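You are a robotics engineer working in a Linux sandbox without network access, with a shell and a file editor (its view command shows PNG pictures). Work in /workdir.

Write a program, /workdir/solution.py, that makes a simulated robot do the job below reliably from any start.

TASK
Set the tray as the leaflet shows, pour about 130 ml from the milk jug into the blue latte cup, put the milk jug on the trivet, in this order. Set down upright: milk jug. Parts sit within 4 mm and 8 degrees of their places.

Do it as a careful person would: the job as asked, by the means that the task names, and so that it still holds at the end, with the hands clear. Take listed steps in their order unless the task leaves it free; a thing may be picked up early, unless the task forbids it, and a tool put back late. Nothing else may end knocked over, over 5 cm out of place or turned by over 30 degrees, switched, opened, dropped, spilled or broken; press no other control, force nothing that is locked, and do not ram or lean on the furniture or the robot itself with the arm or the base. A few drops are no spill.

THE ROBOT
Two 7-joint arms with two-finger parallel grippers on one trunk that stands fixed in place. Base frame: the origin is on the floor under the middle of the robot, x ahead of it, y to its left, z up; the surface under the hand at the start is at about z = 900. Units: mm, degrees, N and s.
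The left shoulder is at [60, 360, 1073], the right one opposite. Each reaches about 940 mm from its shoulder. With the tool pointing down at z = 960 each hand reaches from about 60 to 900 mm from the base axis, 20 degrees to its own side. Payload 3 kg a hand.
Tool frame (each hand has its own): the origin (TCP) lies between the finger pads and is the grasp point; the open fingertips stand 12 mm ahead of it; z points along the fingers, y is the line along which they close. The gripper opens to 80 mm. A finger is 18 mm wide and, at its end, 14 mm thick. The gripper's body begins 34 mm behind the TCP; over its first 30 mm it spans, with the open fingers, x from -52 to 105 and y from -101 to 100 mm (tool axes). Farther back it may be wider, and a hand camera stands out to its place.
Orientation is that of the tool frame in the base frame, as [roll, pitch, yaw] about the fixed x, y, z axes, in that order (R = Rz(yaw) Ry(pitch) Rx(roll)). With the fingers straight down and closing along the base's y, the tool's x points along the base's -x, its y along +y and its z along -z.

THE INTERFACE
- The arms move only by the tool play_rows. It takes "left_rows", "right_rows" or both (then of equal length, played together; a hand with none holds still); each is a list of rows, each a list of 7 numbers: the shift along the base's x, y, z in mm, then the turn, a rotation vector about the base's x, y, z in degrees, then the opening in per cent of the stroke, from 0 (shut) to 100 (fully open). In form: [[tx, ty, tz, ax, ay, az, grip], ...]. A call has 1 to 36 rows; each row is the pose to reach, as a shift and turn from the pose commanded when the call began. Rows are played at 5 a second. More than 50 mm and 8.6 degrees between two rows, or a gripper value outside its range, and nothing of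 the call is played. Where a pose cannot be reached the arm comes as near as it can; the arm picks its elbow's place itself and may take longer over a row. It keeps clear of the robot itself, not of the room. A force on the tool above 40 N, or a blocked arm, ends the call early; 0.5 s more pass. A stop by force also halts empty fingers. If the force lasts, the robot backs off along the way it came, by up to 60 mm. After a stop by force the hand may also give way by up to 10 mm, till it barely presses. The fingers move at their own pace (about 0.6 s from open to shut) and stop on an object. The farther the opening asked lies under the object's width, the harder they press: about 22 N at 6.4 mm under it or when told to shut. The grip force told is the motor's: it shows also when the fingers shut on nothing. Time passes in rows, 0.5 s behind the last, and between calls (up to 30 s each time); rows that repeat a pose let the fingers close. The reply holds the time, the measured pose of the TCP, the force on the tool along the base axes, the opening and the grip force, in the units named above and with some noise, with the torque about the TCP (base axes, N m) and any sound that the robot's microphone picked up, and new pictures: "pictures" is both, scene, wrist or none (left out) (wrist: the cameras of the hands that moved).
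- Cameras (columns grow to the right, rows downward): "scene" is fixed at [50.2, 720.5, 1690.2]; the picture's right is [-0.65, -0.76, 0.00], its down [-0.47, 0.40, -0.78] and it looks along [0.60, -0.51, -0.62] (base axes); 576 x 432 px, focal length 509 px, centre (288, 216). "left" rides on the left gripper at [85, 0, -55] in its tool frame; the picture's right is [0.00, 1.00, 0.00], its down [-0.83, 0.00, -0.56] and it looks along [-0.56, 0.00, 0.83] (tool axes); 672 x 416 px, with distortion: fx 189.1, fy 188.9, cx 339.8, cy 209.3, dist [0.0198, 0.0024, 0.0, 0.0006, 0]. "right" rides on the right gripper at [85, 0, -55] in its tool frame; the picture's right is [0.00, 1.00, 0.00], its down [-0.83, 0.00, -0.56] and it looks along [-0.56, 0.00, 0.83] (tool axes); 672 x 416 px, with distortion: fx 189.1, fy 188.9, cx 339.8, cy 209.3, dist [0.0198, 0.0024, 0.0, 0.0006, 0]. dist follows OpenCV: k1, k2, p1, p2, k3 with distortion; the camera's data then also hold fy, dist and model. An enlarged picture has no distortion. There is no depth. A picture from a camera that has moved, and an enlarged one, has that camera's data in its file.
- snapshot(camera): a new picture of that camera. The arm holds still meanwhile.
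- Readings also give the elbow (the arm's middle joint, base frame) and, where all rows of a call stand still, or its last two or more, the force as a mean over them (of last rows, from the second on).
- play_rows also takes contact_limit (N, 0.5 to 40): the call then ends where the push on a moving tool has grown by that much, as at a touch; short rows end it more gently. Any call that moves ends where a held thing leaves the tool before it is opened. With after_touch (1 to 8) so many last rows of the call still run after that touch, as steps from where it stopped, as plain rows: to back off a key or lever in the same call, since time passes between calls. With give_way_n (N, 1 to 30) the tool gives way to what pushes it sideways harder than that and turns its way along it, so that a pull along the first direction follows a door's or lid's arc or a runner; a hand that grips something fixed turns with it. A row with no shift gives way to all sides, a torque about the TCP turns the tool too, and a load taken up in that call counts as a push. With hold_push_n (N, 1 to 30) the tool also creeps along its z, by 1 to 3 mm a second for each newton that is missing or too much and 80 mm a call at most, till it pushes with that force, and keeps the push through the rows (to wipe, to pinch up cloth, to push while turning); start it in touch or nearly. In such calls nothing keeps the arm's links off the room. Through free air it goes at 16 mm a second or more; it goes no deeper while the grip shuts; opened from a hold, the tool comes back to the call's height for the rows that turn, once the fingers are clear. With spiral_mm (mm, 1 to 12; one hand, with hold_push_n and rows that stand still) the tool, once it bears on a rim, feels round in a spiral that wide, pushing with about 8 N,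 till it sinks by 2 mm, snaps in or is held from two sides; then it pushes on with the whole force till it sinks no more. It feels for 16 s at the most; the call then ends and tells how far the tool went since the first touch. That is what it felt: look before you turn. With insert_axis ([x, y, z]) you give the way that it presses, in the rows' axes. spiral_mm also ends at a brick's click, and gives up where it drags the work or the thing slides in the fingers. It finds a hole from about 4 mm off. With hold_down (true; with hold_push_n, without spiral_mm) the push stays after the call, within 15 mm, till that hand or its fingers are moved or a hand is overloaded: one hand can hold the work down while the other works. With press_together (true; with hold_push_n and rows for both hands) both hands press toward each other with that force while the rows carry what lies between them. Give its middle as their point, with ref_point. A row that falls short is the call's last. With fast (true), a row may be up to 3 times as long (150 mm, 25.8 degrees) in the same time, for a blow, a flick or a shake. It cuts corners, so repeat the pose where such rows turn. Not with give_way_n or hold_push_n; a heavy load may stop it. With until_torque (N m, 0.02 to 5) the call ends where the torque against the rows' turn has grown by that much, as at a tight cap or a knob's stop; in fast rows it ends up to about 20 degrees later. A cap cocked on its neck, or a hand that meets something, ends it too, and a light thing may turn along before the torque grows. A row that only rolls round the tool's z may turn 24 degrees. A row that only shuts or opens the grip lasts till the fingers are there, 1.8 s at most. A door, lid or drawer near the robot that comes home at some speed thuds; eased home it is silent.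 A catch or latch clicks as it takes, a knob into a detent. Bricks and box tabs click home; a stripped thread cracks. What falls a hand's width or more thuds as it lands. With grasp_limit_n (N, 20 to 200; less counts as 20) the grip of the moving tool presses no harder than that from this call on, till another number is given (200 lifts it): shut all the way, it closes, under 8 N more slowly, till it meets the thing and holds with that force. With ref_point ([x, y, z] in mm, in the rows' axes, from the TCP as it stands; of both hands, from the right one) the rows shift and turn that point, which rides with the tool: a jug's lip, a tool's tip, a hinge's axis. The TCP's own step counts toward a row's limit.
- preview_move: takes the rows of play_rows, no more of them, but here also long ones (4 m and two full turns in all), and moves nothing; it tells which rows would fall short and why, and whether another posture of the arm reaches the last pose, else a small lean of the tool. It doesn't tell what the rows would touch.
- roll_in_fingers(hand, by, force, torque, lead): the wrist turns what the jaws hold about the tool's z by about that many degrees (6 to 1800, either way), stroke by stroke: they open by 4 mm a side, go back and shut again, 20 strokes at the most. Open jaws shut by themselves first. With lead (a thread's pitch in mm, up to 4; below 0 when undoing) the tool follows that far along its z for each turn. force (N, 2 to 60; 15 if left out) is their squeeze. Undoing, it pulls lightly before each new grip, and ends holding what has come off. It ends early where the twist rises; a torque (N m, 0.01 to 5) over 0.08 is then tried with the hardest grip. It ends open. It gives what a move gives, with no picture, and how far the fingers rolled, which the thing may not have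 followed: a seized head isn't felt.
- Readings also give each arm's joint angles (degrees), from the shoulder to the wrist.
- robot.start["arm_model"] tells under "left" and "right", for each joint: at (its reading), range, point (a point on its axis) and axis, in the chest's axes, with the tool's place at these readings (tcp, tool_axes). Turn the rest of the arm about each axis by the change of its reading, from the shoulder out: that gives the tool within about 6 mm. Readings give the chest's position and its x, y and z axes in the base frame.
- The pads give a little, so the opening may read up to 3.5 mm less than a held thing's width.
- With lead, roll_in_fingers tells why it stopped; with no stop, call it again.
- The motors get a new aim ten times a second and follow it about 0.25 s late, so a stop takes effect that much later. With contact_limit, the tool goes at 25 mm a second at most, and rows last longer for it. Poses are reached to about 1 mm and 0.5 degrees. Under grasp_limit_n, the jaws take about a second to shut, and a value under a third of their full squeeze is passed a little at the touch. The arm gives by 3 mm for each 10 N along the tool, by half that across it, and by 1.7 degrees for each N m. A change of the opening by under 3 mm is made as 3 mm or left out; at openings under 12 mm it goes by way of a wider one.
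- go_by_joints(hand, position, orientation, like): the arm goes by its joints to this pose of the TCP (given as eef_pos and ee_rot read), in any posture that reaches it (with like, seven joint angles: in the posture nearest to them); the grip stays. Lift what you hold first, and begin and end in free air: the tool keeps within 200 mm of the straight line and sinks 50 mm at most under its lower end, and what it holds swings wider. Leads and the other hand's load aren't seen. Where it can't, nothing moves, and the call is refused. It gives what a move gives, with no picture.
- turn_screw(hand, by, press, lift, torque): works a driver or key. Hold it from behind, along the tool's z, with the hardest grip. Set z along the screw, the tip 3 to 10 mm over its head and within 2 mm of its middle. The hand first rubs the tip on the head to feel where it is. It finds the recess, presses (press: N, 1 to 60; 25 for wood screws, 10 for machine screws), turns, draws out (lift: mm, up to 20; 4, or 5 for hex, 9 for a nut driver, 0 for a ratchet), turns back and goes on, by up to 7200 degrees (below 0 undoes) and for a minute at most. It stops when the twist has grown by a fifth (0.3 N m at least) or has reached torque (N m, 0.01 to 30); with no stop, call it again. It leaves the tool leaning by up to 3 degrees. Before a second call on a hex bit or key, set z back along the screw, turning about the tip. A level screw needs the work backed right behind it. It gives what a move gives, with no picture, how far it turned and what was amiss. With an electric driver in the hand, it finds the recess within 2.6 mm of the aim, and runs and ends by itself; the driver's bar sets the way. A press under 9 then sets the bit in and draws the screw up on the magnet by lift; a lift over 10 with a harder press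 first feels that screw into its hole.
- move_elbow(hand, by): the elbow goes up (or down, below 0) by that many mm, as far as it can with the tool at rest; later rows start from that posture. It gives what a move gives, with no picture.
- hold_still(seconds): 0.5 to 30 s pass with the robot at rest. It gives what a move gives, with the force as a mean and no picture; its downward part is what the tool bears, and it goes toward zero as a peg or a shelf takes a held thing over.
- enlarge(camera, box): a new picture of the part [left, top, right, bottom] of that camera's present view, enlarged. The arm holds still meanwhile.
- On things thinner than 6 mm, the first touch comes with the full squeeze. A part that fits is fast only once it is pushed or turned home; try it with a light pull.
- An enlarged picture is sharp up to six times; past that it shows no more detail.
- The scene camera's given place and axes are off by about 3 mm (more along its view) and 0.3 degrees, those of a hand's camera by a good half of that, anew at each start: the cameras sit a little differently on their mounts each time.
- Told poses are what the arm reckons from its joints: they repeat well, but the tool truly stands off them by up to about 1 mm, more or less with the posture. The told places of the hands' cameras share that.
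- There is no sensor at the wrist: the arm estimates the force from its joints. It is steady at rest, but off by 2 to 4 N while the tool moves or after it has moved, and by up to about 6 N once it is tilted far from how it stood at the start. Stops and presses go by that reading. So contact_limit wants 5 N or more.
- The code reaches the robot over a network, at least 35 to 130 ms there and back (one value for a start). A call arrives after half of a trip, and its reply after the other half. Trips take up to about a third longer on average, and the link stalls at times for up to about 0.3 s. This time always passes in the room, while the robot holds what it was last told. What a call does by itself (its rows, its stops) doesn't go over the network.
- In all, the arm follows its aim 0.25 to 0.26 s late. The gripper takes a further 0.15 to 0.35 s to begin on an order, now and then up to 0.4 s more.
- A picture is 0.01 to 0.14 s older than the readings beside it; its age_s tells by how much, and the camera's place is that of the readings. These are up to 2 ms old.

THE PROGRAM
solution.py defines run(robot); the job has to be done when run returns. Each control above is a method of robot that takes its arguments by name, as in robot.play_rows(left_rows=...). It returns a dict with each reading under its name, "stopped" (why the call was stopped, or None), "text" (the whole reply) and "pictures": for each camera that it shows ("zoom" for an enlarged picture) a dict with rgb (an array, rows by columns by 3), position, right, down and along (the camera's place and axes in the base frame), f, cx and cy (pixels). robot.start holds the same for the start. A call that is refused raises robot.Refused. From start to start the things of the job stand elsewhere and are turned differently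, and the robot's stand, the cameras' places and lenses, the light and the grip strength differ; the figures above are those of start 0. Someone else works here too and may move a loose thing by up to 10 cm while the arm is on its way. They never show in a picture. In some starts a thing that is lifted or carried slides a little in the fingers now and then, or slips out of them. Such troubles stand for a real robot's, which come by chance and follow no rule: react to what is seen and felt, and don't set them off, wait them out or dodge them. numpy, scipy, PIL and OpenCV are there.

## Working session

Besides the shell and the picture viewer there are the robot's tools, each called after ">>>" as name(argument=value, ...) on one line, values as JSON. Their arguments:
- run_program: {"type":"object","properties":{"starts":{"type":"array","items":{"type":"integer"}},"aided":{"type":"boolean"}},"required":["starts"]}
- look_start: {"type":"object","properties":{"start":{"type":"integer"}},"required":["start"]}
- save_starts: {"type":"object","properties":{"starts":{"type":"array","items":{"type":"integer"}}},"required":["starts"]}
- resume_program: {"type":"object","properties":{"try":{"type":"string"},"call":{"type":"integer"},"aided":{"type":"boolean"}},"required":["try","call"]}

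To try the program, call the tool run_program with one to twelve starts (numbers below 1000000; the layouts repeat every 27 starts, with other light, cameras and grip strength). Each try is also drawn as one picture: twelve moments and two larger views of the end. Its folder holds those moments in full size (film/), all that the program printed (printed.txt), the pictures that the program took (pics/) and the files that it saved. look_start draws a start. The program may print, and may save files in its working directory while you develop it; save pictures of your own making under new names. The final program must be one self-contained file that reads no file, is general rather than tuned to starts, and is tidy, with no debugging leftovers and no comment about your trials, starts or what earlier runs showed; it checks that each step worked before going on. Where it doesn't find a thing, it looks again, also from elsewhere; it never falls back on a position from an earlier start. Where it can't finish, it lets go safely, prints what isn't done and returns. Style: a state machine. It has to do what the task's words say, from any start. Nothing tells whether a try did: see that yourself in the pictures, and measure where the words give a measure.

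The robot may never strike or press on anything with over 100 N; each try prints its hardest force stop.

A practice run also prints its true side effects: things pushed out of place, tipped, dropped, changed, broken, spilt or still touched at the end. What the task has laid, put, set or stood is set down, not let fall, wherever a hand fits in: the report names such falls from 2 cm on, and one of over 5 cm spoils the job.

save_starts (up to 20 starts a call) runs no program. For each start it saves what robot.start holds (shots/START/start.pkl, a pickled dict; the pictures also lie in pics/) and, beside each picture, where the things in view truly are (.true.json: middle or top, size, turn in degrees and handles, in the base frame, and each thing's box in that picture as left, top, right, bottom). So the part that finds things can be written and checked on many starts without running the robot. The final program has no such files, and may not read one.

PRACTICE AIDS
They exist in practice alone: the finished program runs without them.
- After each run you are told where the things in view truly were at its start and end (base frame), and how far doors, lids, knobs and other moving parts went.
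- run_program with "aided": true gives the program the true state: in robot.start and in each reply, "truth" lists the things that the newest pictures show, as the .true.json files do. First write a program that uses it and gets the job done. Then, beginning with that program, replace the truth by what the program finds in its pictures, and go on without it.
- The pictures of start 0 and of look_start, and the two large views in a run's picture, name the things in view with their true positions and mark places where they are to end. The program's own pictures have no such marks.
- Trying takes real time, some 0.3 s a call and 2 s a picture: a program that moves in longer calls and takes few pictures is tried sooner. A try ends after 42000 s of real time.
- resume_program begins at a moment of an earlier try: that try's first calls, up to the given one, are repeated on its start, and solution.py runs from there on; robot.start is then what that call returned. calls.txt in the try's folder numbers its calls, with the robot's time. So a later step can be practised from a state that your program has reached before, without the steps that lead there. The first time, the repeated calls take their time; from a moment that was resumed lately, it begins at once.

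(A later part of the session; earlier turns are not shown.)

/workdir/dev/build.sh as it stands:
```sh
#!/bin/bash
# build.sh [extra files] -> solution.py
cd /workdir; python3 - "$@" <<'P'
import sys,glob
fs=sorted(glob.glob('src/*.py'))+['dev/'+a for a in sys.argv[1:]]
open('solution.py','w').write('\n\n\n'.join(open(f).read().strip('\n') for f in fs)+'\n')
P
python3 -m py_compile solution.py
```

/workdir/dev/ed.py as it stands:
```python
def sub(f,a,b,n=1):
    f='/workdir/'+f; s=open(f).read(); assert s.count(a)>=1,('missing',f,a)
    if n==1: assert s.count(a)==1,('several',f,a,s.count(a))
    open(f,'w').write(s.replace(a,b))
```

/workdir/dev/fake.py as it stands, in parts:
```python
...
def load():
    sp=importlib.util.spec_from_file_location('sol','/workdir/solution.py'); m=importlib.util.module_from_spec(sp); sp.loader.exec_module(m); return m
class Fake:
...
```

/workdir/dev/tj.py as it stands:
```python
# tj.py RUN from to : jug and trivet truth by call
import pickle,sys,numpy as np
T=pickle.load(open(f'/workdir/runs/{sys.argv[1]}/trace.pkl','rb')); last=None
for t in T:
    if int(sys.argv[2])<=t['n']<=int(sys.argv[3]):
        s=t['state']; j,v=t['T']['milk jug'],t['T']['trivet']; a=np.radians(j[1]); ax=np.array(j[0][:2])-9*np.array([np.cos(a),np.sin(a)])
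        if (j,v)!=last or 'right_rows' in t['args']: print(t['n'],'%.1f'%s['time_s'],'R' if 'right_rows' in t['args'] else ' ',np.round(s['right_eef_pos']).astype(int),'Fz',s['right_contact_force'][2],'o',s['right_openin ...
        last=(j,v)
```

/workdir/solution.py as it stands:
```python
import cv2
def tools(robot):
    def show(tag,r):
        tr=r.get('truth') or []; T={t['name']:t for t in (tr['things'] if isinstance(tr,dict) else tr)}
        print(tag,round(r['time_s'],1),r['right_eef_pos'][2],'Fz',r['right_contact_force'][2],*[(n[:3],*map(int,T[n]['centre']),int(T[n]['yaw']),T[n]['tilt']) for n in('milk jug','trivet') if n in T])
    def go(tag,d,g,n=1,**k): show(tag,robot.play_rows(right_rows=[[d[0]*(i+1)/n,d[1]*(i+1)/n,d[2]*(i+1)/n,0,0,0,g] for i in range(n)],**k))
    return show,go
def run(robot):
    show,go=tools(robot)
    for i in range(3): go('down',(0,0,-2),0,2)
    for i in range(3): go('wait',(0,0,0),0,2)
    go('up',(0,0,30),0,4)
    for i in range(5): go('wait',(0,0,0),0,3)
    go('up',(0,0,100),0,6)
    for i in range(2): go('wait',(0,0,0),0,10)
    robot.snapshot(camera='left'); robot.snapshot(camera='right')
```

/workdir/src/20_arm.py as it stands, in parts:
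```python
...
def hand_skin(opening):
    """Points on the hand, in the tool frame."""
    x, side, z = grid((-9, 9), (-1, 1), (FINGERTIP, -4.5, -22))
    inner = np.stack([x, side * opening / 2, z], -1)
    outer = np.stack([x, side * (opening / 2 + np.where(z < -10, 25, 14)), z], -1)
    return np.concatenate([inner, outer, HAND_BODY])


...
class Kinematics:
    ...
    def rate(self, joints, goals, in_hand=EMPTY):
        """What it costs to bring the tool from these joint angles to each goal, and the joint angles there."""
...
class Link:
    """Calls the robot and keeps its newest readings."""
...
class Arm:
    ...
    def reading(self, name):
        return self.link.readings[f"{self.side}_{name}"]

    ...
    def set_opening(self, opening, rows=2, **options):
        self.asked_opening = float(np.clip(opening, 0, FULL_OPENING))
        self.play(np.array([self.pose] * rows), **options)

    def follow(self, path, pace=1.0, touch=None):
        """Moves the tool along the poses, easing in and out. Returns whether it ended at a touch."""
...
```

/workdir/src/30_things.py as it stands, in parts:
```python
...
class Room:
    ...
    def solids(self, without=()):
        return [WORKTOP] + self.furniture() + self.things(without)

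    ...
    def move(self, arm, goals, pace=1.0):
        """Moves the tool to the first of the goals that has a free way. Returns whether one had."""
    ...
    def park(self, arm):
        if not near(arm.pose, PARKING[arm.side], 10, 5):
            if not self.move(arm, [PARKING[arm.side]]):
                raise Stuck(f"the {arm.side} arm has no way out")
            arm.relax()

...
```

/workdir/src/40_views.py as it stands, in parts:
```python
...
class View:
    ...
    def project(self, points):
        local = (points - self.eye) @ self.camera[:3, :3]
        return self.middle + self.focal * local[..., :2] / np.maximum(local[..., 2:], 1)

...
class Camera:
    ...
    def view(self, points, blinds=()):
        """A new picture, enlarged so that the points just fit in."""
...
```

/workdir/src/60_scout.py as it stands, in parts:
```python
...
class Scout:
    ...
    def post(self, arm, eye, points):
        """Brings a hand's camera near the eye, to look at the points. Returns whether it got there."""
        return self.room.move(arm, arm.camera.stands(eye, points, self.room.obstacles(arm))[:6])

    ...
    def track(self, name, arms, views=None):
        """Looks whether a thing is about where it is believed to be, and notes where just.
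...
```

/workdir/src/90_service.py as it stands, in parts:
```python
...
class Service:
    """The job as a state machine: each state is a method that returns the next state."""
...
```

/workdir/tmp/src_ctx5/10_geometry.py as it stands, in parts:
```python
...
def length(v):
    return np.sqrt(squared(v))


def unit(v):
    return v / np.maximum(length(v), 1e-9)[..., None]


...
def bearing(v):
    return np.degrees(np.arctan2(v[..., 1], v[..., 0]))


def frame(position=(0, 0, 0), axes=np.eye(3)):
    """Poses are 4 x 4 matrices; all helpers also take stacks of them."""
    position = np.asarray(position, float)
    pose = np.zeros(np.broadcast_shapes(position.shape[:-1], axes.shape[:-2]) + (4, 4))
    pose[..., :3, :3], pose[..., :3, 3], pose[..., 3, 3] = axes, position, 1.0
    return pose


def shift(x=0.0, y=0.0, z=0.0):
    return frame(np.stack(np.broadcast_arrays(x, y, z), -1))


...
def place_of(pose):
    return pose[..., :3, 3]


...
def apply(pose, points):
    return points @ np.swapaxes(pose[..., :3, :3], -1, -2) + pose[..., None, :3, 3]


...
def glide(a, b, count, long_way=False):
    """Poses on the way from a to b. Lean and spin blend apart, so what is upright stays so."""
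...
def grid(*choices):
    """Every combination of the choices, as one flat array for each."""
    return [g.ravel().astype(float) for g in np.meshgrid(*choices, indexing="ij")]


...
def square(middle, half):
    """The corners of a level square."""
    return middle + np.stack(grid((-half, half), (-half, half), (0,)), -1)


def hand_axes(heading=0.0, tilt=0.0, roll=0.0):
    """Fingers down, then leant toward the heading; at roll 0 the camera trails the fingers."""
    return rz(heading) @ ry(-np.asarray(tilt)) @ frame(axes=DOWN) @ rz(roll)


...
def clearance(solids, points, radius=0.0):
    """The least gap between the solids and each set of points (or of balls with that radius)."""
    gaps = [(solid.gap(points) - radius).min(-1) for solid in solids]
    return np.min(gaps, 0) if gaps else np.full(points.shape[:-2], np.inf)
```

```bash
cd /workdir && python3 dev/tj.py 018_start18 380 410 | head -22; echo; python3 dev/tj.py 018_start3 380 410 | head -22; echo;  python3 dev/tj.py 018_start5 384 410 | head -12
```

```text
380 521.5   [ 784  -44 1017] Fz -0.1 o 2.9 jug [853 -67] 980 153 2 tri 857 -71 904 69 0 off [-4.  4.]
381 521.5   [ 784  -44 1017] Fz -0.1 o 2.9 jug [853 -68] 980 153 2 tri 857 -71 904 69 0 off [-4.  3.]
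382 521.5   [ 784  -44 1017] Fz -0.1 o 2.9 jug [853 -68] 980 152 2 tri 857 -71 904 69 0 off [-4.  3.]
383 521.5   [ 784  -44 1017] Fz -0.1 o 2.9 jug [853 -68] 980 153 2 tri 857 -71 904 69 0 off [-4.  3.]
385 525.6 R [ 784  -41 1006] Fz -0.1 o 2.9 jug [853 -66] 971 152 1 tri 857 -71 904 69 0 off [-4.  5.]
386 527.0 R [784 -41 998] Fz 2.8 o 2.9 jug [854 -67] 963 151 0 tri 858 -70 904 69 0 off [-4.  3.]
387 528.6 R [784 -41 997] Fz 1.6 o 15.8 jug [854 -67] 963 152 0 tri 858 -71 904 70 0 off [-4.  4.]
388 530.0 R [762 -81 997] Fz 2.5 o 15.8 jug [846 -80] 963 164 0 tri 851 -82 904 81 0 off [-5.  2.]
389 530.0   [762 -81 997] Fz 2.5 o 15.8 jug [846 -80] 964 164 1 tri 851 -83 905 81 1 off [-5.  3.]
390 530.0   [762 -81 997] Fz 2.5 o 15.8 jug [846 -81] 963 164 0 tri 851 -84 904 81 0 off [-5.  3.]
391 530.0   [762 -81 997] Fz 2.5 o 15.8 jug [845 -84] 963 164 0 tri 850 -86 904 82 0 off [-5.  2.]
392 530.0   [762 -81 997] Fz 2.5 o 15.8 jug [844 -85] 963 164 0 tri 850 -87 904 82 0 off [-6.  2.]
393 539.0 R [ 330 -400 1271] Fz 1.3 o 15.8 jug [837 -97] 963 163 0 tri 844 -95 904 80 0 off [-7. -2.]
394 539.8   [ 330 -400 1271] Fz 2.2 o 15.8 jug [837 -97] 963 164 0 tri 844 -96 904 81 0 off [-7. -1.]
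395 542.1   [ 330 -400 1271] Fz 0.4 o 15.8 jug [ 835 -101] 963 164 0 tri 843 -98 904 81 0 off [-8. -3.]
397 545.5   [ 330 -400 1271] Fz 2.3 o 15.8 jug [ 834 -104] 963 164 0 tri 842 -100 904 81 0 off [-8. -4.]
398 549.2 R [ 705 -197 1265] Fz 2.5 o 15.8 jug [ 833 -105] 963 164 0 tri 842 -101 904 81 0 off [-9. -4.]
405 562.0 R [ 748 -129 1128] Fz 1.1 o 39.8 jug [ 833 -105] 963 164 0 tri 842 -101 904 81 0 off [-9. -4.]
407 565.0 R [ 773  -89 1048] Fz 3.3 o 39.8 jug [ 832 -108] 963 164 0 tri 842 -102 904 81 0 off [-10.  -6.]
409 566.8 R [ 773  -91 1048] Fz 3.2 o 39.8 jug [ 831 -109] 963 164 0 tri 841 -103 904 81 0 off [-10.  -6.]
410 567.6 R [ 773  -92 1050] Fz 0.2 o 39.8 jug [ 831 -110] 963 164 0 tri 841 -104 904 81 0 off [-10.  -6.]

380 518.5 R [ 678  -43 1004] Fz -4.0 o 2.9 jug [746 -74] 970 148 0 tri 747 -74 904 -46 0 off [-1.  0.]
381 519.2 R [ 678  -42 1006] Fz -3.4 o 2.9 jug [746 -73] 972 148 0 tri 747 -74 904 -46 0 off [-1.  1.]
382 520.7 R [678 -42 997] Fz -0.3 o 2.9 jug [747 -74] 964 148 0 tri 749 -75 905 -46 1 off [-2.  1.]
383 522.3 R [678 -42 996] Fz 0.1 o 15.7 jug [749 -76] 965 150 4 tri 754 -82 905 -44 2 off [-5.  6.]
384 523.7 R [654 -81 998] Fz 1.0 o 15.7 jug [741 -67] 963 166 2 tri 769 -102 906 -33 2 off [-28.  35.]
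387 530.6 R [ 690 -268 1263] Fz 1.4 o 15.7 jug [741 -67] 963 166 2 tri 769 -102 906 -33 2 off [-28.  35.]
391 534.5   [ 690 -267 1263] Fz 1.8 o 15.7 jug [741 -67] 963 167 2 tri 769 -102 906 -33 2 off [-28.  35.]
392 535.5 R [ 690 -268 1266] Fz 1.7 o 15.7 jug [741 -67] 963 167 2 tri 769 -102 906 -33 2 off [-28.  35.]
396 542.0 R [ 705 -159 1185] Fz 2.2 o 15.7 jug [741 -67] 963 167 2 tri 769 -102 906 -33 2 off [-28.  35.]
400 549.2 R [ 558 -205 1220] Fz 2.1 o 15.7 jug [741 -67] 963 167 2 tri 769 -102 906 -33 2 off [-28.  35.]
409 557.1 R [ 330 -400 1270] Fz 2.1 o 15.7 jug [741 -67] 963 167 2 tri 769 -102 906 -33 2 off [-28.  35.]

384 535.3   [ 840   37 1015] Fz -6.4 o 2.8 jug [909   8] 982 150 0 tri 908 8 904 -73 0 off [1. 0.]
388 539.3 R [ 836   39 1006] Fz -7.1 o 2.8 jug [905  10] 972 150 0 tri 908 8 904 -73 0 off [-3.  2.]
389 540.1 R [ 837   39 1006] Fz -7.2 o 2.8 jug [906  10] 973 150 0 tri 908 8 904 -73 0 off [-2.  2.]
390 541.7 R [836  39 996] Fz -1.8 o 2.8 jug [906  10] 963 150 0 tri 908 8 904 -73 0 off [-2.  2.]
391 543.2 R [836  39 996] Fz -1.9 o 15.8 jug [906  10] 963 150 0 tri 908 8 904 -73 0 off [-2.  2.]
392 544.6 R [814   0 997] Fz -2.7 o 15.8 jug [906  10] 963 150 0 tri 908 8 904 -73 0 off [-2.  2.]
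398 556.0 R [ 538   46 1274] Fz -2.2 o 15.8 jug [906  10] 963 150 0 tri 908 8 904 -73 0 off [-2.  2.]
```

```bash
cd /workdir && cat > dev/x10h.py <<'P'
import pickle
np.set_printoptions(precision=1,suppress=True,linewidth=200)
SIZE_Z={TRAY:16,TRIVET:8,SAUCER:21,BISCUIT_DISH:22,SUGAR_DISH:19,BISCUIT:19,SUGAR:16,SPOON:8,CUP:65,JUG:110}
OFFX={CUP:17.5,JUG:9}
class D: T={}; pics=[]
def _note(r):
    tr=r.get('truth')
    for t in (tr['things'] if isinstance(tr,dict) else tr or []): D.T[t['name']]=t
_call=Link.call
def call(s,name,**a):
    r=_call(s,name,**a); _note(r); return r
Link.call=call
def tp(n): t=D.T[n]; return frame(t['centre'])@rz(t['yaw'])@shift(-OFFX.get(n,0),0,-SIZE_Z[n]/2)
def setup(robot):
    _note(robot.start); job=Service(robot); room=job.room
    for a in room.arms: a.asked_opening=80; room.move(a,[LOOKOUTS[a.side]]); a.link.call('snapshot',camera=a.side)
    for n in SHAPES:
        if n in D.T: room.poses[n]=tp(n)
    room.machine=frame(vec(D.T['power button']['centre'])*(1,1,0)+900*UP)
    return job
def show(tag,arm):
    j,t=D.T[JUG],D.T[TRIVET]
    print(tag,round(arm.link.readings['time_s']),place_of(arm.pose).round().astype(int),'F',vec(arm.reading('contact_force')).round().astype(int),'tri',*map(int,t['centre']),int(t['yaw']),t['tilt'],*(('jug',(place_of(tp(JUG))-t['centre']).round().astype(int),int(j['yaw']),j['tilt']) if length(place_of(tp(JUG))-t['centre'])<90 else ()))
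def topview(arm,c,name):
    v=arm.camera.view(square(c,110)); line=np.arange(-120,120,0.6); X,Y=np.meshgrid(-line,-line,indexing='ij')
    u=v.project(np.stack([c[0]+X,c[1]+Y,np.full_like(X,901.5)],-1)).astype(np.float32); im=cv2.remap(v.rgb,u,None,cv2.INTER_CUBIC).clip(0)
    cv2.imwrite(name+'.png',(255*(im/np.percentile(im,99)).clip(0,1)**0.7)[...,::-1])
P
cat > dev/x10.py <<'P'
def run(robot):
    job=setup(robot); room,scout=job.room,job.scout; left,right=room.arms
    c=place_of(room.poses[TRIVET]); heap=place_of(room.machine)+(-34,-447,0); d=unit(c-heap); depth=79-length(c-heap); print('overlap',depth,'dir',d)
    room.park(left)
    def look(name):
        scout.post(right,c+(-90,-40,300),square(c,120)); topview(right,c,name)
    look('t0')
    heading,tilt,roll=grid([bearing(d)],[0],[0,180])
    best=None
    for lean in (0,15,30):
        for r in (0,180):
            for side in (-1,1):
                axes=rz(bearing(d))@ry(-0.0)@rx(0)@hand_axes(0,lean*side,r)
                P=frame(c-d*62)@axes; low=apply(P,hand_skin(80))[:,2].min(); P=shift(z=902.5-low)@P
                cost=right.kinematics.rate(right.joints,P[None])[0][0]+lean/100
                if clearance(room.solids([TRIVET])[1:],apply(P,hand_skin(80)))>0 and (best is None or cost<best[0]): best=cost,P,lean*side,r
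    print(best[0],best[2:]); P=best[1]
    if not room.move(right,[shift(z=30)@P]): print('no way'); return
    right.follow(P,0.3,touch=8); show('down',right)
    for i in range(3):
        right.follow(frame(d*(14+depth+6)/3)@right.pose,0.2); show('push',right)
    right.follow(frame(-d*6+30*UP)@right.pose,0.4); show('off',right)
    look('t1'); show('end',right)
P
bash dev/build.sh x10h.py x10.py
```

```text
(no output)
```

>>> run_program(starts=[3,18], aided=true)

```text
start 3: the program ran to its end; ended at 22 s after 16 calls; force stops 0; side effects: none; picture: runs/021_start3/film.png
truly, at the start (base frame, mm): serving board middle [485.0, 225.0, 908.0], turned -92.0 degrees; latte saucer middle [560.0, -66.0, 920.0], turned -90.0 degrees; blue latte cup middle [666.0, 290.0, 932.0], turned 104.0 degrees; biscuit dish middle [596.0, -301.0, 918.0], turned -113.0 degrees; sugar dish middle [652.0, -205.0, 915.0], turned -84.0 degrees; almond biscuit middle [466.0, -304.0, 915.0], turned -118.0 degrees; sugar lump middle [461.0, -206.0, 918.0], turned 119.0 degrees; latte spoon middle [440.0, -97.0, 923.0], turned -90.0 degrees; milk jug middle [666.0, 127.0, 955.0], turned -113.0 degrees; trivet middle [747.0, -74.0, 904.0], turned -46.0 degrees; dose dial middle [793.0, 281.0, 1176.0], turned to 60.0 degrees (shut 0.0, open 60.0); power button middle [802.0, 324.0, 1192.0], slid to -0.0 (shut 0.0, open 2.0); program button middle [799.0, 236.0, 1180.0], slid to -0.0 (shut 0.0, open 2.0); grind button middle [796.0, 324.0, 1168.0], slid to -0.0 (shut 0.0, open 2.0); one-cup button middle [799.0, 205.0, 1180.0], slid to -0.0 (shut 0.0, open 2.0); two-cup button middle [799.0, 174.0, 1180.0], slid to -0.0 (shut 0.0, open 2.0)
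truly, at the end (base frame, mm): serving board middle [485.0, 225.0, 908.0], turned -92.0 degrees; latte saucer middle [560.0, -66.0, 920.0], turned -90.0 degrees; blue latte cup middle [666.0, 290.0, 932.0], turned 104.0 degrees; biscuit dish middle [596.0, -301.0, 918.0], turned -113.0 degrees; sugar dish middle [652.0, -205.0, 915.0], turned -84.0 degrees; almond biscuit middle [466.0, -304.0, 915.0], turned -118.0 degrees; sugar lump middle [461.0, -206.0, 918.0], turned 119.0 degrees; latte spoon middle [440.0, -97.0, 923.0], turned -90.0 degrees; milk jug middle [666.0, 127.0, 955.0], turned -113.0 degrees; trivet middle [735.0, -45.0, 905.0], turned -40.0 degrees; steam dial middle [868.0, 124.0, 1185.0], turned to 0.0 degrees (shut 0.0, open 60.0); steam wand middle [807.0, 153.0, 1097.0], turned to -0.0 degrees (shut 0.0, open 45.0); two-cup button middle [799.0, 174.0, 1180.0], slid to -0.0 (shut 0.0, open 2.0); small milk jug middle [933.0, -259.0, 945.0], turned -70.0 degrees; one-cup button middle [799.0, 205.0, 1180.0], slid to -0.0 (shut 0.0, open 2.0); crockery board middle [522.0, -138.0, 909.0], turned -90.0 degrees
truly, parts that move: dose dial turns from 0 (shut) to 60 (open) degrees: 60 at the start, 60 to 60 on the way, 60 at the end; power button slides from 0 (shut) to 2 (open) mm: -0 at the start, -0 to -0 on the way, -0 at the end; program button slides from 0 (shut) to 2 (open) mm: -0 at the start, -0 to -0 on the way, -0 at the end; grind button slides from 0 (shut) to 2 (open) mm: -0 at the start, -0 to -0 on the way, -0 at the end; one-cup button slides from 0 (shut) to 2 (open) mm: -0 at the start, -0 to -0 on the way, -0 at the end; two-cup button slides from 0 (shut) to 2 (open) mm: -0 at the start, -0 to -0 on the way, -0 at the end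; steam dial turns from 0 (shut) to 60 (open) degrees: 0 at the start, 0 to 0 on the way, 0 at the end; steam wand turns from 0 (shut) to 45 (open) degrees: -0 at the start, -0 to -0 on the way, -0 at the end
overlap 25.68958825895264 dir [-0.4  0.9  0. ]
[ WARN:0@12.659] global loadsave.cpp:1063 imwrite_ Unsupported depth image for selected encoder is fallbacked to CV_8U.
0.10259040893567853 (0, 180)
down 14 [ 771 -131  914] F [1 0 2] tri 747 -74 904 -46 0
push 15 [ 765 -116  914] F [0 0 1] tri 742 -55 905 -42 1
push 16 [ 759 -103  914] F [2 0 1] tri 742 -55 905 -41 1
push 18 [754 -89 914] F [0 1 1] tri 735 -46 905 -40 1
off 19 [756 -94 945] F [1 0 1] tri 735 -45 905 -40 1
end 22 [ 741 -113 1145] F [-1  1  0] tri 735 -45 905 -40 1

start 18: the program ran to its end; ended at 20 s after 16 calls; force stops 0; side effects: none; picture: runs/021_start18/film.png
truly, at the start (base frame, mm): serving board middle [539.0, 232.0, 908.0], turned -88.0 degrees; latte saucer middle [633.0, -65.0, 920.0], turned 4.0 degrees; blue latte cup middle [726.0, 284.0, 932.0], turned 110.0 degrees; biscuit dish middle [647.0, -210.0, 921.0], turned -91.0 degrees; sugar dish middle [458.0, -225.0, 919.0], turned 7.0 degrees; almond biscuit middle [655.0, -288.0, 920.0], turned 51.0 degrees; sugar lump middle [607.0, -323.0, 908.0], turned 15.0 degrees; latte spoon middle [495.0, -109.0, 923.0], turned -91.0 degrees; milk jug middle [714.0, 125.0, 955.0], turned -112.0 degrees; trivet middle [857.0, -71.0, 904.0], turned 69.0 degrees; one-cup button middle [849.0, 205.0, 1180.0], slid to -0.0 (shut 0.0, open 2.0); program button middle [849.0, 236.0, 1180.0], slid to -0.0 (shut 0.0, open 2.0); dose dial middle [843.0, 281.0, 1176.0], turned to 60.0 degrees (shut 0.0, open 60.0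); two-cup button middle [849.0, 174.0, 1180.0], slid to -0.0 (shut 0.0, open 2.0); power button middle [852.0, 324.0, 1192.0], slid to -0.0 (shut 0.0, open 2.0); grind button middle [846.0, 324.0, 1168.0], slid to -0.0 (shut 0.0, open 2.0)
truly, at the end (base frame, mm): serving board middle [539.0, 232.0, 908.0], turned -88.0 degrees; latte saucer middle [633.0, -65.0, 920.0], turned 4.0 degrees; blue latte cup middle [726.0, 284.0, 932.0], turned 110.0 degrees; biscuit dish middle [647.0, -210.0, 921.0], turned -91.0 degrees; sugar dish middle [458.0, -225.0, 919.0], turned 7.0 degrees; almond biscuit middle [655.0, -288.0, 920.0], turned 51.0 degrees; sugar lump middle [607.0, -323.0, 908.0], turned 15.0 degrees; latte spoon middle [495.0, -109.0, 923.0], turned -91.0 degrees; milk jug middle [714.0, 125.0, 955.0], turned -112.0 degrees; trivet middle [886.0, -41.0, 911.0], turned 81.0 degrees; steam dial middle [918.0, 124.0, 1185.0], turned to 0.0 degrees (shut 0.0, open 60.0); steam wand joint middle [867.0, 157.0, 1144.0], turned to -0.0 degrees (shut 0.0, open 50.0); steam wand middle [857.0, 153.0, 1097.0], turned to -0.0 degrees (shut 0.0, open 45.0); two-cup button middle [849.0, 174.0, 1180.0], slid to -0.0 (shut 0.0, open 2.0); small milk jug middle [983.0, -259.0, 945.0], turned -70.0 degrees; one-cup button middle [849.0, 205.0, 1180.0], slid to -0.0 (shut 0.0, open 2.0)
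truly, parts that move: one-cup button slides from 0 (shut) to 2 (open) mm: -0 at the start, -0 to -0 on the way, -0 at the end; program button slides from 0 (shut) to 2 (open) mm: -0 at the start, -0 to -0 on the way, -0 at the end; dose dial turns from 0 (shut) to 60 (open) degrees: 60 at the start, 60 to 60 on the way, 60 at the end; two-cup button slides from 0 (shut) to 2 (open) mm: -0 at the start, -0 to -0 on the way, -0 at the end; power button slides from 0 (shut) to 2 (open) mm: -0 at the start, -0 to -0 on the way, -0 at the end; grind button slides from 0 (shut) to 2 (open) mm: -0 at the start, -0 to -0 on the way, -0 at the end; steam dial turns from 0 (shut) to 60 (open) degrees: 0 at the start, 0 to 0 on the way, 0 at the end; steam wand turns from 0 (shut) to 45 (open) degrees: -0 at the start, -0 to -0 on the way, -0 at the end
overlap 14.0 dir [0.6 0.8 0. ]
[ WARN:0@12.675] global loadsave.cpp:1063 imwrite_ Unsupported depth image for selected encoder is fallbacked to CV_8U.
0.24023095011371093 (15, 0)
down 13 [ 820 -122  917] F [1 0 1] tri 857 -71 904 69 0
push 14 [ 826 -112  916] F [0 0 2] tri 857 -71 904 69 0
push 15 [ 833 -103  917] F [ 1 -1  2] tri 871 -62 908 82 4
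push 16 [840 -95 916] F [0 0 1] tri 873 -54 904 78 0
off 17 [836 -99 946] F [0 1 2] tri 876 -51 910 79 6
end 20 [ 792 -123 1158] F [-1  0  2] tri 886 -42 905 81 1
```

```bash
cd /workdir && python3 -c "
import cv2,numpy as np
cv2.imwrite('tmp/a.png',np.hstack([cv2.imread(f'runs/021_start{s}/t{i}.png') for s in (3,18) for i in (0,1)]))"
```

```text
(no output)
```

View /workdir/tmp/a.png

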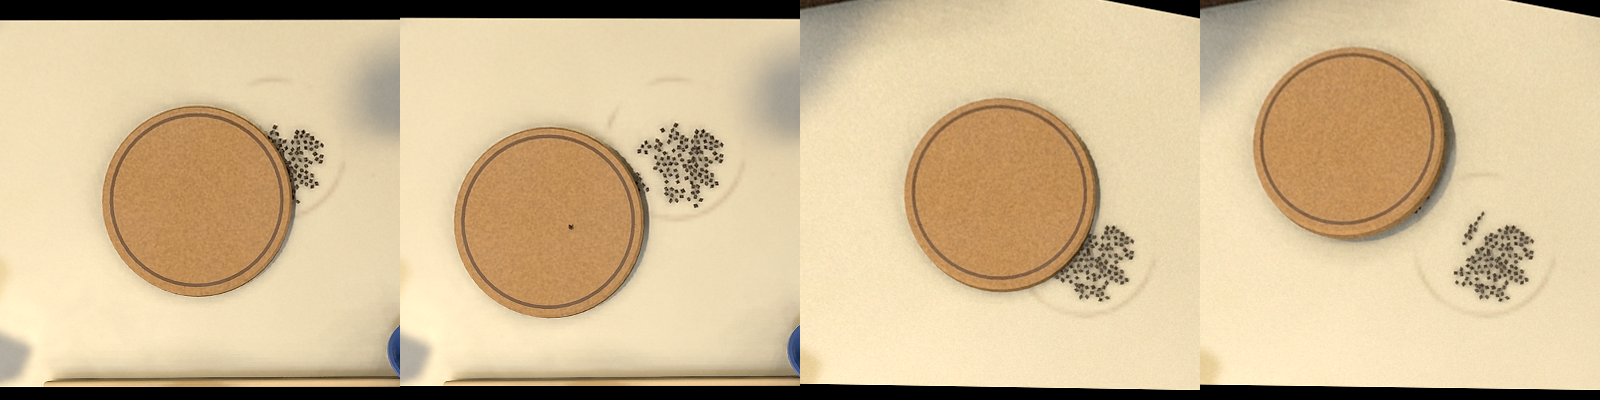

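```bash
cd /workdir && sed -i 's/\*\*0.7)\[...,::-1\])/**0.7)[...,::-1].astype(np.uint8))/' dev/x10h.py && cat > dev/x11.py <<'P'
def run(robot):
    job=setup(robot); room,scout=job.room,job.scout; left,right=room.arms
    c=place_of(room.poses[TRIVET]); heap=place_of(room.machine)+(-34,-447,0); d=unit(c-heap); depth=79-length(c-heap); print('overlap',round(depth),'dir',d)
    room.park(left)
    def look(name):
        scout.post(right,c+(-90,-40,300),square(c,120)); topview(right,c,name)
    best=None
    for lean in (0,15,30):
        for r in (0,180):
            P=frame(c+d*25)@hand_axes(bearing(c-(60,-360,0)),lean,r); low=apply(P,hand_skin(50))[:,2].min(); P=shift(z=908-low)@P
            Q=frame(d*70)@P
            cost=right.kinematics.rate(right.joints,np.array([P,Q]))[0].sum()+lean/100
            if clearance(room.solids([TRIVET])[1:],apply(np.array([P,Q]),hand_skin(50))).min()>0 and (best is None or cost<best[0]): best=cost,P,lean,r
    print(best[2:]); P=best[1]; right.asked_opening=50
    if not room.move(right,[shift(z=25)@P]): print('no way'); return
    right.follow(shift(z=-3)@P,0.3); show('down',right)
    for i in range(5):
        right.follow(frame(d*14*(i+1)-3*UP)@P,0.2); show('drag',right)
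    right.follow(frame(30*UP)@right.pose,0.4); show('off',right)
    look('t1'); show('end',right)
    right.set_opening(50,25); show('wait',right)
P
bash dev/build.sh x10h.py x11.py
```

```text
(no output)
```

>>> run_program(starts=[3,18], aided=true)

```text
start 3: the program crashed; ended at 6 s after 6 calls; force stops 0; side effects: none; picture: runs/022_start3/film.png
truly, at the start (base frame, mm): serving board middle [485.0, 225.0, 908.0], turned -92.0 degrees; latte saucer middle [560.0, -66.0, 920.0], turned -90.0 degrees; blue latte cup middle [666.0, 290.0, 932.0], turned 104.0 degrees; biscuit dish middle [596.0, -301.0, 918.0], turned -113.0 degrees; sugar dish middle [652.0, -205.0, 915.0], turned -84.0 degrees; almond biscuit middle [466.0, -304.0, 915.0], turned -118.0 degrees; sugar lump middle [461.0, -206.0, 918.0], turned 119.0 degrees; latte spoon middle [440.0, -97.0, 923.0], turned -90.0 degrees; milk jug middle [666.0, 127.0, 955.0], turned -113.0 degrees; trivet middle [747.0, -74.0, 904.0], turned -46.0 degrees; dose dial middle [793.0, 281.0, 1176.0], turned to 60.0 degrees (shut 0.0, open 60.0); power button middle [802.0, 324.0, 1192.0], slid to -0.0 (shut 0.0, open 2.0); program button middle [799.0, 236.0, 1180.0], slid to -0.0 (shut 0.0, open 2.0); grind button middle [796.0, 324.0, 1168.0], slid to -0.0 (shut 0.0, open 2.0); one-cup button middle [799.0, 205.0, 1180.0], slid to -0.0 (shut 0.0, open 2.0); two-cup button middle [799.0, 174.0, 1180.0], slid to -0.0 (shut 0.0, open 2.0)
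truly, at the end (base frame, mm): serving board middle [485.0, 225.0, 908.0], turned -92.0 degrees; latte saucer middle [560.0, -66.0, 920.0], turned -90.0 degrees; blue latte cup middle [666.0, 290.0, 932.0], turned 104.0 degrees; biscuit dish middle [596.0, -301.0, 918.0], turned -113.0 degrees; sugar dish middle [652.0, -205.0, 915.0], turned -84.0 degrees; almond biscuit middle [466.0, -304.0, 915.0], turned -118.0 degrees; sugar lump middle [461.0, -206.0, 918.0], turned 119.0 degrees; latte spoon middle [440.0, -97.0, 923.0], turned -90.0 degrees; milk jug middle [666.0, 127.0, 955.0], turned -113.0 degrees; trivet middle [747.0, -74.0, 904.0], turned -46.0 degrees; crockery board middle [522.0, -138.0, 909.0], turned -90.0 degrees
truly, parts that move: dose dial turns from 0 (shut) to 60 (open) degrees: 60 at the start, 60 to 60 on the way, 60 at the end; power button slides from 0 (shut) to 2 (open) mm: -0 at the start, -0 to -0 on the way, -0 at the end; program button slides from 0 (shut) to 2 (open) mm: -0 at the start, -0 to -0 on the way, -0 at the end; grind button slides from 0 (shut) to 2 (open) mm: -0 at the start, -0 to -0 on the way, -0 at the end; one-cup button slides from 0 (shut) to 2 (open) mm: -0 at the start, -0 to -0 on the way, -0 at the end; two-cup button slides from 0 (shut) to 2 (open) mm: -0 at the start, -0 to -0 on the way, -0 at the end
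overlap 26 dir [-0.4  0.9  0. ]
Traceback (most recent call last):
  File "solution.py", line 2008, in run
    print(best[2:]); P=best[1]; right.asked_opening=50
          ~~~~^^^^
TypeError: 'NoneType' object is not subscriptable

start 18: the program crashed; ended at 5 s after 6 calls; force stops 0; side effects: none; picture: runs/022_start18/film.png
truly, at the start (base frame, mm): serving board middle [539.0, 232.0, 908.0], turned -88.0 degrees; latte saucer middle [633.0, -65.0, 920.0], turned 4.0 degrees; blue latte cup middle [726.0, 284.0, 932.0], turned 110.0 degrees; biscuit dish middle [647.0, -210.0, 921.0], turned -91.0 degrees; sugar dish middle [458.0, -225.0, 919.0], turned 7.0 degrees; almond biscuit middle [655.0, -288.0, 920.0], turned 51.0 degrees; sugar lump middle [607.0, -323.0, 908.0], turned 15.0 degrees; latte spoon middle [495.0, -109.0, 923.0], turned -91.0 degrees; milk jug middle [714.0, 125.0, 955.0], turned -112.0 degrees; trivet middle [857.0, -71.0, 904.0], turned 69.0 degrees; one-cup button middle [849.0, 205.0, 1180.0], slid to -0.0 (shut 0.0, open 2.0); program button middle [849.0, 236.0, 1180.0], slid to -0.0 (shut 0.0, open 2.0); dose dial middle [843.0, 281.0, 1176.0], turned to 60.0 degrees (shut 0.0, open 60.0); two-cup button middle [849.0, 174.0, 1180.0], slid to -0.0 (shut 0.0, open 2.0); power button middle [852.0, 324.0, 1192.0], slid to -0.0 (shut 0.0, open 2.0); grind button middle [846.0, 324.0, 1168.0], slid to -0.0 (shut 0.0, open 2.0)
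truly, at the end (base frame, mm): serving board middle [539.0, 232.0, 908.0], turned -88.0 degrees; latte saucer middle [633.0, -65.0, 920.0], turned 4.0 degrees; blue latte cup middle [726.0, 284.0, 932.0], turned 110.0 degrees; biscuit dish middle [647.0, -210.0, 921.0], turned -91.0 degrees; sugar dish middle [458.0, -225.0, 919.0], turned 7.0 degrees; almond biscuit middle [655.0, -288.0, 920.0], turned 51.0 degrees; sugar lump middle [607.0, -323.0, 908.0], turned 15.0 degrees; latte spoon middle [495.0, -109.0, 923.0], turned -91.0 degrees; milk jug middle [714.0, 125.0, 955.0], turned -112.0 degrees; trivet middle [857.0, -71.0, 904.0], turned 69.0 degrees; crockery board middle [576.0, -151.0, 909.0], turned -91.0 degrees
truly, parts that move: one-cup button slides from 0 (shut) to 2 (open) mm: -0 at the start, -0 to -0 on the way, -0 at the end; program button slides from 0 (shut) to 2 (open) mm: -0 at the start, -0 to -0 on the way, -0 at the end; dose dial turns from 0 (shut) to 60 (open) degrees: 60 at the start, 60 to 60 on the way, 60 at the end; two-cup button slides from 0 (shut) to 2 (open) mm: -0 at the start, -0 to -0 on the way, -0 at the end; power button slides from 0 (shut) to 2 (open) mm: -0 at the start, -0 to -0 on the way, -0 at the end; grind button slides from 0 (shut) to 2 (open) mm: -0 at the start, -0 to -0 on the way, -0 at the end
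overlap 14 dir [0.6 0.8 0. ]
Traceback (most recent call last):
  File "solution.py", line 2008, in run
    print(best[2:]); P=best[1]; right.asked_opening=50
          ~~~~^^^^
TypeError: 'NoneType' object is not subscriptable
```

```bash
cd /workdir && cat dev/fake.py; cat dev/pt.sh; cat dev/plan_test.py
```

```text
# kinematic stand-in for the robot, to test planning offline
import pickle,json,glob,sys,time,importlib.util,numpy as np
def load():
    sp=importlib.util.spec_from_file_location('sol','/workdir/solution.py'); m=importlib.util.module_from_spec(sp); sp.loader.exec_module(m); return m
class Fake:
    class Refused(Exception): pass
    def __init__(s,S,n):
        s.S=S; s.start=pickle.load(open(f'/workdir/shots/{n}/start.pkl','rb')); s.T={}
        for f in glob.glob(f'/workdir/shots/{n}/pics/*.true.json'):
            for t in json.load(open(f))['things']: s.T[t['name']]=t
        s.start['truth']=list(s.T.values()); s.r={k:v for k,v in s.start.items() if k not in('truth','pictures')}; s.r['stopped']=None
        s.K={h:S.Kinematics(s.start,h) for h in('left','right')}; s.worst=0
    def set(s,h,q):
        P=s.K[h].forward(q[None])[0][0]; s.r[h+'_joint angles']=list(q); s.r[h+'_eef_pos']=list(P[:3,3].round(1)); s.r[h+'_ee_rot']=list(s.S.Rotation.from_matrix(P[:3,:3]).as_euler('xyz',degrees=True))
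    def play_rows(s,**k):
        S=s.S
        for h in('left','right'):
            if h+'_rows' not in k: continue
            rows=np.array(k[h+'_rows']); q=np.array(s.r[h+'_joint angles']); P=s.K[h].forward(q[None])[0][0]
            d=np.diff(np.vstack([np.zeros(6),rows[:,:6]]),axis=0); assert len(rows)<=36 and S.length(d[:,:3]).max()<=50,(len(rows),S.length(d[:,:3]).max())
            path=S.frame(P[:3,3]+rows[:,:3],(S.turn(rows[:,3:6])@P)[:,:3,:3]); assert S.length(S.turn_between(np.concatenate([[P],path[:-1]]),path)).max()<=8.6
            H,st=s.K[h].track(q,path[None]); s.set(h,H[0,-1]); s.r[h+'_opening']=rows[-1,6]*.8; s.r['time_s']+=len(rows)*.2+.5; s.worst=max(s.worst,st[0])
        return dict(s.r)
    def snapshot(s,camera): return dict(s.r,pictures={camera:None})
    def enlarge(s,camera,box): return dict(s.r,pictures={'zoom':None})
    def hold_still(s,seconds): return dict(s.r)
cd /workdir; export OMP_NUM_THREADS=1 OPENBLAS_NUM_THREADS=1
(python3 ${1:-dev/plan_test.py} $(seq 0 13) > tmp/o1 2>&1 &  python3 ${1:-dev/plan_test.py} $(seq 14 26) > tmp/o2 2>&1; wait); cat tmp/o1 tmp/o2 | cut -c1-200 | uniq | sed 's/Done, with.*//' | paste -s -d' ' | sed 's/ calls [0-9]* relax [0-9]* t [0-9]* cpu \([0-9]*\) */\n/g; s/  */ /g' | cut -c1-330
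# whole state machine on a kinematic fake, vision replaced by truth
import sys,time; sys.path.insert(0,'/workdir/dev')
from fake import *
S=load(); np.set_printoptions(precision=1,suppress=True,linewidth=200)
SIZE_Z={S.TRAY:16,'crockery board':19,S.TRIVET:8,S.SAUCER:21,S.BISCUIT_DISH:22,S.SUGAR_DISH:19,S.BISCUIT:19,S.SUGAR:16,S.SPOON:8,S.CUP:65,S.JUG:110}
OFFX={S.CUP:17.5,S.JUG:9}; BOARD='crockery board'
WID={S.SAUCER:2,S.BISCUIT_DISH:56.6,S.SUGAR_DISH:46.7,S.BISCUIT:30.8,S.SUGAR:15,S.SPOON:8.9,S.CUP:4.9,S.JUG:2.9}
def true_pose(t,d=None):
    n=t['name']; T=S.frame(t['centre']); tilt=t['tilt'] if n!=S.SUGAR else abs(S.wrapped(t['tilt'],90))
    if tilt>1 and d is not None: T=T@S.turn(np.cross(S.UP,d)*tilt)
    return T@S.rz(t['yaw'])@S.shift(-OFFX.get(n,0),0,-SIZE_Z[n]/2)
def truth(T):
    B=true_pose(T[BOARD]) if BOARD in T else true_pose(T[S.SPOON])@S.shift(41,82,0); P={}
    for n in S.SHAPES:
        l=S.apply(S.inverse(B),S.vec(T[n]['centre'])[None])[0]; k=int(abs(l[1])-120>abs(l[0])-155); P[n]=true_pose(T[n],B[:3,k]*np.sign(l[k]))
    j=T[S.JUG]['centre']; pb=T.get('power button',{'centre':(j[0]+137,j[1]+188)})['centre']
    return P,S.shift(pb[0],pb[1],900)
WHY=[]; _kc=S.crowding
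def crowding(solids,points,radius=0.0):
    c=_kc(solids,points,radius)
    if np.isinf(c) and V>1:
        for s in solids:
            if np.isinf(_kc([s],points,radius)):
                g=s.gap(points).min(1)-radius; WHY.append(f"r{radius} solid {S.place_of(s.pose).round()} {s.half.round()} ends {g[0]:.0f} {g[-1]:.0f} min {g.min():.0f}@{g.argmin()}"); break
    return c
S.crowding=crowding
class F2(Fake):
    def play_rows(s,**k):
        r=super().play_rows(**k); s.calls+=1
        for h in('left','right'):
            if h+'_rows' in k and k[h+'_rows'][-1][6]==0:
                e=s.job.errand; s.r[h+'_opening']=17.9 if isinstance(e,S.JugTurning) else WID[e.name]
        return dict(s.r)
    def go_by_joints(s,hand,position,orientation,like):
        P=S.frame(position,S.Rotation.from_euler('xyz',orientation,degrees=True).as_matrix()); s.relaxed+=1
        H,_=s.K[hand].track(S.vec(like),np.array([[P]*4])); s.set(hand,H[0,-1]); return dict(s.r)
    def move_elbow(s,hand,by):
        K=s.K[hand]; q=np.array(s.r[hand+'_joint angles']); P=K.forward(q[None])[0][0]
        for _ in range(200):
            pose,pts,ax=K.forward(q[None]); J=np.concatenate([np.cross(ax,S.place_of(pose)[:,None]-pts)/300,ax],2)[0]
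            n=np.linalg.svd(J.T)[2][-1]; d=K.forward((q+n*.5)[None])[1][0,3,2]-pts[0,3,2]
            if abs(d)<0.1: break
            q=K.track(q+n*np.sign(d),P[None,None])[0][0,0]
        s.set(hand,q); return dict(s.r)
def one(n,change=None):
    r=F2(S,n); r.calls=r.relaxed=0; P,M=truth(r.T); out=[]
    if change: change(P)
    S.Camera.view=lambda s,*p:None; S.Camera.calibrate=lambda s,a,c:None
    def spot(s,name,*a):
        if name not in s.room.poses: s.room.note(name,P[name])
        return True
    S.Scout.spot=spot; S.Scout.track=lambda s,*a:True
    def sm(s,g): s.room.machine=M; return True
    S.Scout.spot_machine=sm
    def measure(s,find_cup=False):
        s.milk=max(s.milk,8.5*(s.tilt-55)+(10 if find_cup and s.milk else 0)); return r.r['time_s']
    S.Pourer.measure=measure
    job=r.job=S.Service(r); ap=job.approach
    def approach():
        e=job.errand; t=S.tilt_of(e.pick(e.resting_pose(),e.grasp)@S.EMPTY); out.append(f"{e.arm.side[0]}{t:.0f}"); return ap()
    job.approach=approach
    post=S.Scout.post
    def p2(s,arm,eye,pts):
        ok=post(s,arm,eye,pts); d=S.length(S.place_of(arm.pose@arm.camera.mount)-eye)
        if not ok or d>(100 if V else 170): out.append(f"[{arm.side[0]} post {ok} {d:.0f}]")
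        return ok
    S.Scout.post=p2
    t0=time.time(); print(n,end=' ')
    try: job.run()
    finally: S.Scout.post=post
    print('   ',*out,'hd',job.pourer.heading,'strain %.1f'%r.worst,'calls',r.calls,'relax',r.relaxed,'t %.0f'%r.r['time_s'],'cpu %.0f'%(time.time()-t0),flush=True)
    return job
V=0
if __name__=='__main__':
    for n in sys.argv[1:]: one(int(n))
```

```bash
cd /workdir && cat > dev/dry.py <<'P'
# dry run of an experiment on the kinematic fake
import sys; sys.path.insert(0,'/workdir/dev')
from fake import *
for n in sys.argv[1:]:
    S=load(); S.topview=lambda *a:None; r=Fake(S,int(n)); r.go_by_joints=lambda **k:dict(r.r); r.move_elbow=lambda **k:dict(r.r)
    if 'power button' not in r.T: j=r.T['milk jug']['centre']; r.start['truth'].append(dict(name='power button',centre=[j[0]+137,j[1]+188,1192]))
    print('start',n); S.run(r)
P
python3 - <<'P'
import sys; sys.path.insert(0,'dev')
from ed import sub
sub('dev/x11.py','''    best=None
    for lean in (0,15,30):
        for r in (0,180):
            P=frame(c+d*25)@hand_axes(bearing(c-(60,-360,0)),lean,r); low=apply(P,hand_skin(50))[:,2].min(); P=shift(z=908-low)@P
''','''    best=None
    for lean in (0,15,30):
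        for r in range(0,360,30):
            P=frame(c+d*5)@hand_axes(r,lean,0); low=apply(P,hand_skin(50))[:,2].min(); P=shift(z=908-low)@P
''')
P
export OMP_NUM_THREADS=1; bash dev/build.sh x10h.py x11.py; python3 dev/dry.py 3 18 9 22 | grep -v drag
```

```text
start 3
overlap 26 dir [-0.4  0.9  0. ]
(0, 90)
down 8 [745 -69 918] F [0 0 0] tri 747 -74 904 -46 0
off 14 [718  -5 948] F [0 0 0] tri 747 -74 904 -46 0
end 16 [ 664  -44 1128] F [0 0 0] tri 747 -74 904 -46 0
wait 21 [ 664  -44 1128] F [0 0 0] tri 747 -74 904 -46 0
start 18
overlap 14 dir [0.6 0.8 0. ]
(30, 0)
down 8 [860 -67 920] F [0 0 0] tri 857 -71 904 69 0Traceback (most recent call last):
  File "/workdir/dev/dry.py", line 7, in <module>
    print('start',n); S.run(r)
                      ~~~~~^^^
  File "/workdir/solution.py", line 2012, in run
    right.follow(frame(d*14*(i+1)-3*UP)@P,0.2); show('drag',right)
    ~~~~~~~~~~~~^^^^^^^^^^^^^^^^^^^^^^^^^^^^^^
  File "/workdir/solution.py", line 495, in follow
    raise Stuck(f"the {self.side} arm fell short")
sol.Stuck: the right arm fell short
```

```bash
cd /workdir && python3 - <<'P'
import sys; sys.path.insert(0,'dev')
from ed import sub
sub('dev/x11.py','for lean in (0,15,30):','for lean in (0,15,30,45,55):')
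sub('dev/x11.py','cost=right.kinematics.rate(right.joints,np.array([P,Q]))[0].sum()+lean/100','c1,q=right.kinematics.rate(right.joints,P[None]); cost=c1[0]+right.kinematics.track(q[0],glide(P,Q,5)[None])[1][0]+lean/100')
P
export OMP_NUM_THREADS=1; bash dev/build.sh x10h.py x11.py; python3 dev/dry.py 3 18 9 22 2>&1 | grep -v "drag\|off\|wait"
```

```text
start 3
overlap 26 dir [-0.4  0.9  0. ]
(15, 60)
down 8 [745 -69 919] F [0 0 0] tri 747 -74 904 -46 0
end 16 [ 664  -44 1128] F [0 0 0] tri 747 -74 904 -46 0
start 18
overlap 14 dir [0.6 0.8 0. ]
(45, 0)
down 8 [860 -67 947] F [0 0 0] tri 857 -71 904 69 0
end 17 [ 792 -123 1158] F [0 0 0] tri 857 -71 904 69 0
start 9
overlap 30 dir [0.4 0.9 0. ]
(15, 0)
down 10 [ 838 -222  919] F [0 0 0] tri 836 -227 904 -105 0
end 19 [ 754 -197 1128] F [0 0 0] tri 836 -227 904 -105 0
start 22
overlap 30 dir [-0.1  1.   0. ]
(15, 30)
down 8 [ 765 -119  919] F [0 0 0] tri 765 -124 904 -41 0
end 15 [ 759 -163 1144] F [0 0 0] tri 765 -124 904 -41 0
```

```bash
cd /workdir && python3 - <<'P'
import sys; sys.path.insert(0,'dev')
from ed import sub
sub('dev/x11.py','for r in range(0,360,30):','for r,roll in zip(*grid(range(0,360,30),(0,180))):')
sub('dev/x11.py','hand_axes(r,lean,0); low=apply(P,hand_skin(50))[:,2].min(); P=shift(z=908-low)@P','hand_axes(r,lean,roll); low=apply(P,hand_skin(50))[:,2].min(); P=shift(z=908-low)@P\n            if P[2,3]>926: continue')
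P
export OMP_NUM_THREADS=1; bash dev/build.sh x10h.py x11.py; python3 dev/dry.py 3 18 9 22 2>&1 | grep -v "drag\|off\|wait"
```

```text
start 3
overlap 26 dir [-0.4  0.9  0. ]
(15, np.float64(120.0))
down 8 [745 -69 919] F [0 0 0] tri 747 -74 904 -46 0
end 16 [ 741 -113 1145] F [0 0 0] tri 747 -74 904 -46 0
start 18
overlap 14 dir [0.6 0.8 0. ]
(30, np.float64(0.0))
down 8 [860 -67 920] F [0 0 0] tri 857 -71 904 69 0
Traceback (most recent call last):
  File "/workdir/dev/dry.py", line 7, in <module>
    print('start',n); S.run(r)
                      ~~~~~^^^
  File "/workdir/solution.py", line 2013, in run
  File "/workdir/solution.py", line 495, in follow
    raise Stuck(f"the {self.side} arm fell short")
sol.Stuck: the right arm fell short
```

```bash
cd /workdir && python3 - <<'P'
import sys; sys.path.insert(0,'dev')
from ed import sub
sub('dev/x11.py','d=unit(c-heap);','d=vec(0,1,0);')
P
export OMP_NUM_THREADS=1; bash dev/build.sh x10h.py x11.py; python3 dev/dry.py 3 18 9 22 2>&1 | grep -v "drag\|off\|wait"
```

```text
start 3
overlap 26 dir [0. 1. 0.]
(15, np.float64(120.0))
down 8 [747 -69 919] F [0 0 0] tri 747 -74 904 -46 0
end 16 [ 741 -113 1145] F [0 0 0] tri 747 -74 904 -46 0
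start 18
overlap 14 dir [0. 1. 0.]
(30, np.float64(0.0))
down 8 [857 -66 920] F [0 0 0] tri 857 -71 904 69 0
end 16 [ 792 -123 1158] F [0 0 0] tri 857 -71 904 69 0
start 9
overlap 30 dir [0. 1. 0.]
(15, np.float64(0.0))
down 10 [ 836 -222  919] F [0 0 0] tri 836 -227 904 -105 0
end 19 [ 754 -197 1128] F [0 0 0] tri 836 -227 904 -105 0
start 22
overlap 30 dir [0. 1. 0.]
(15, np.float64(30.0))
down 8 [ 765 -119  919] F [0 0 0] tri 765 -124 904 -41 0
end 15 [ 759 -163 1144] F [0 0 0] tri 765 -124 904 -41 0
```

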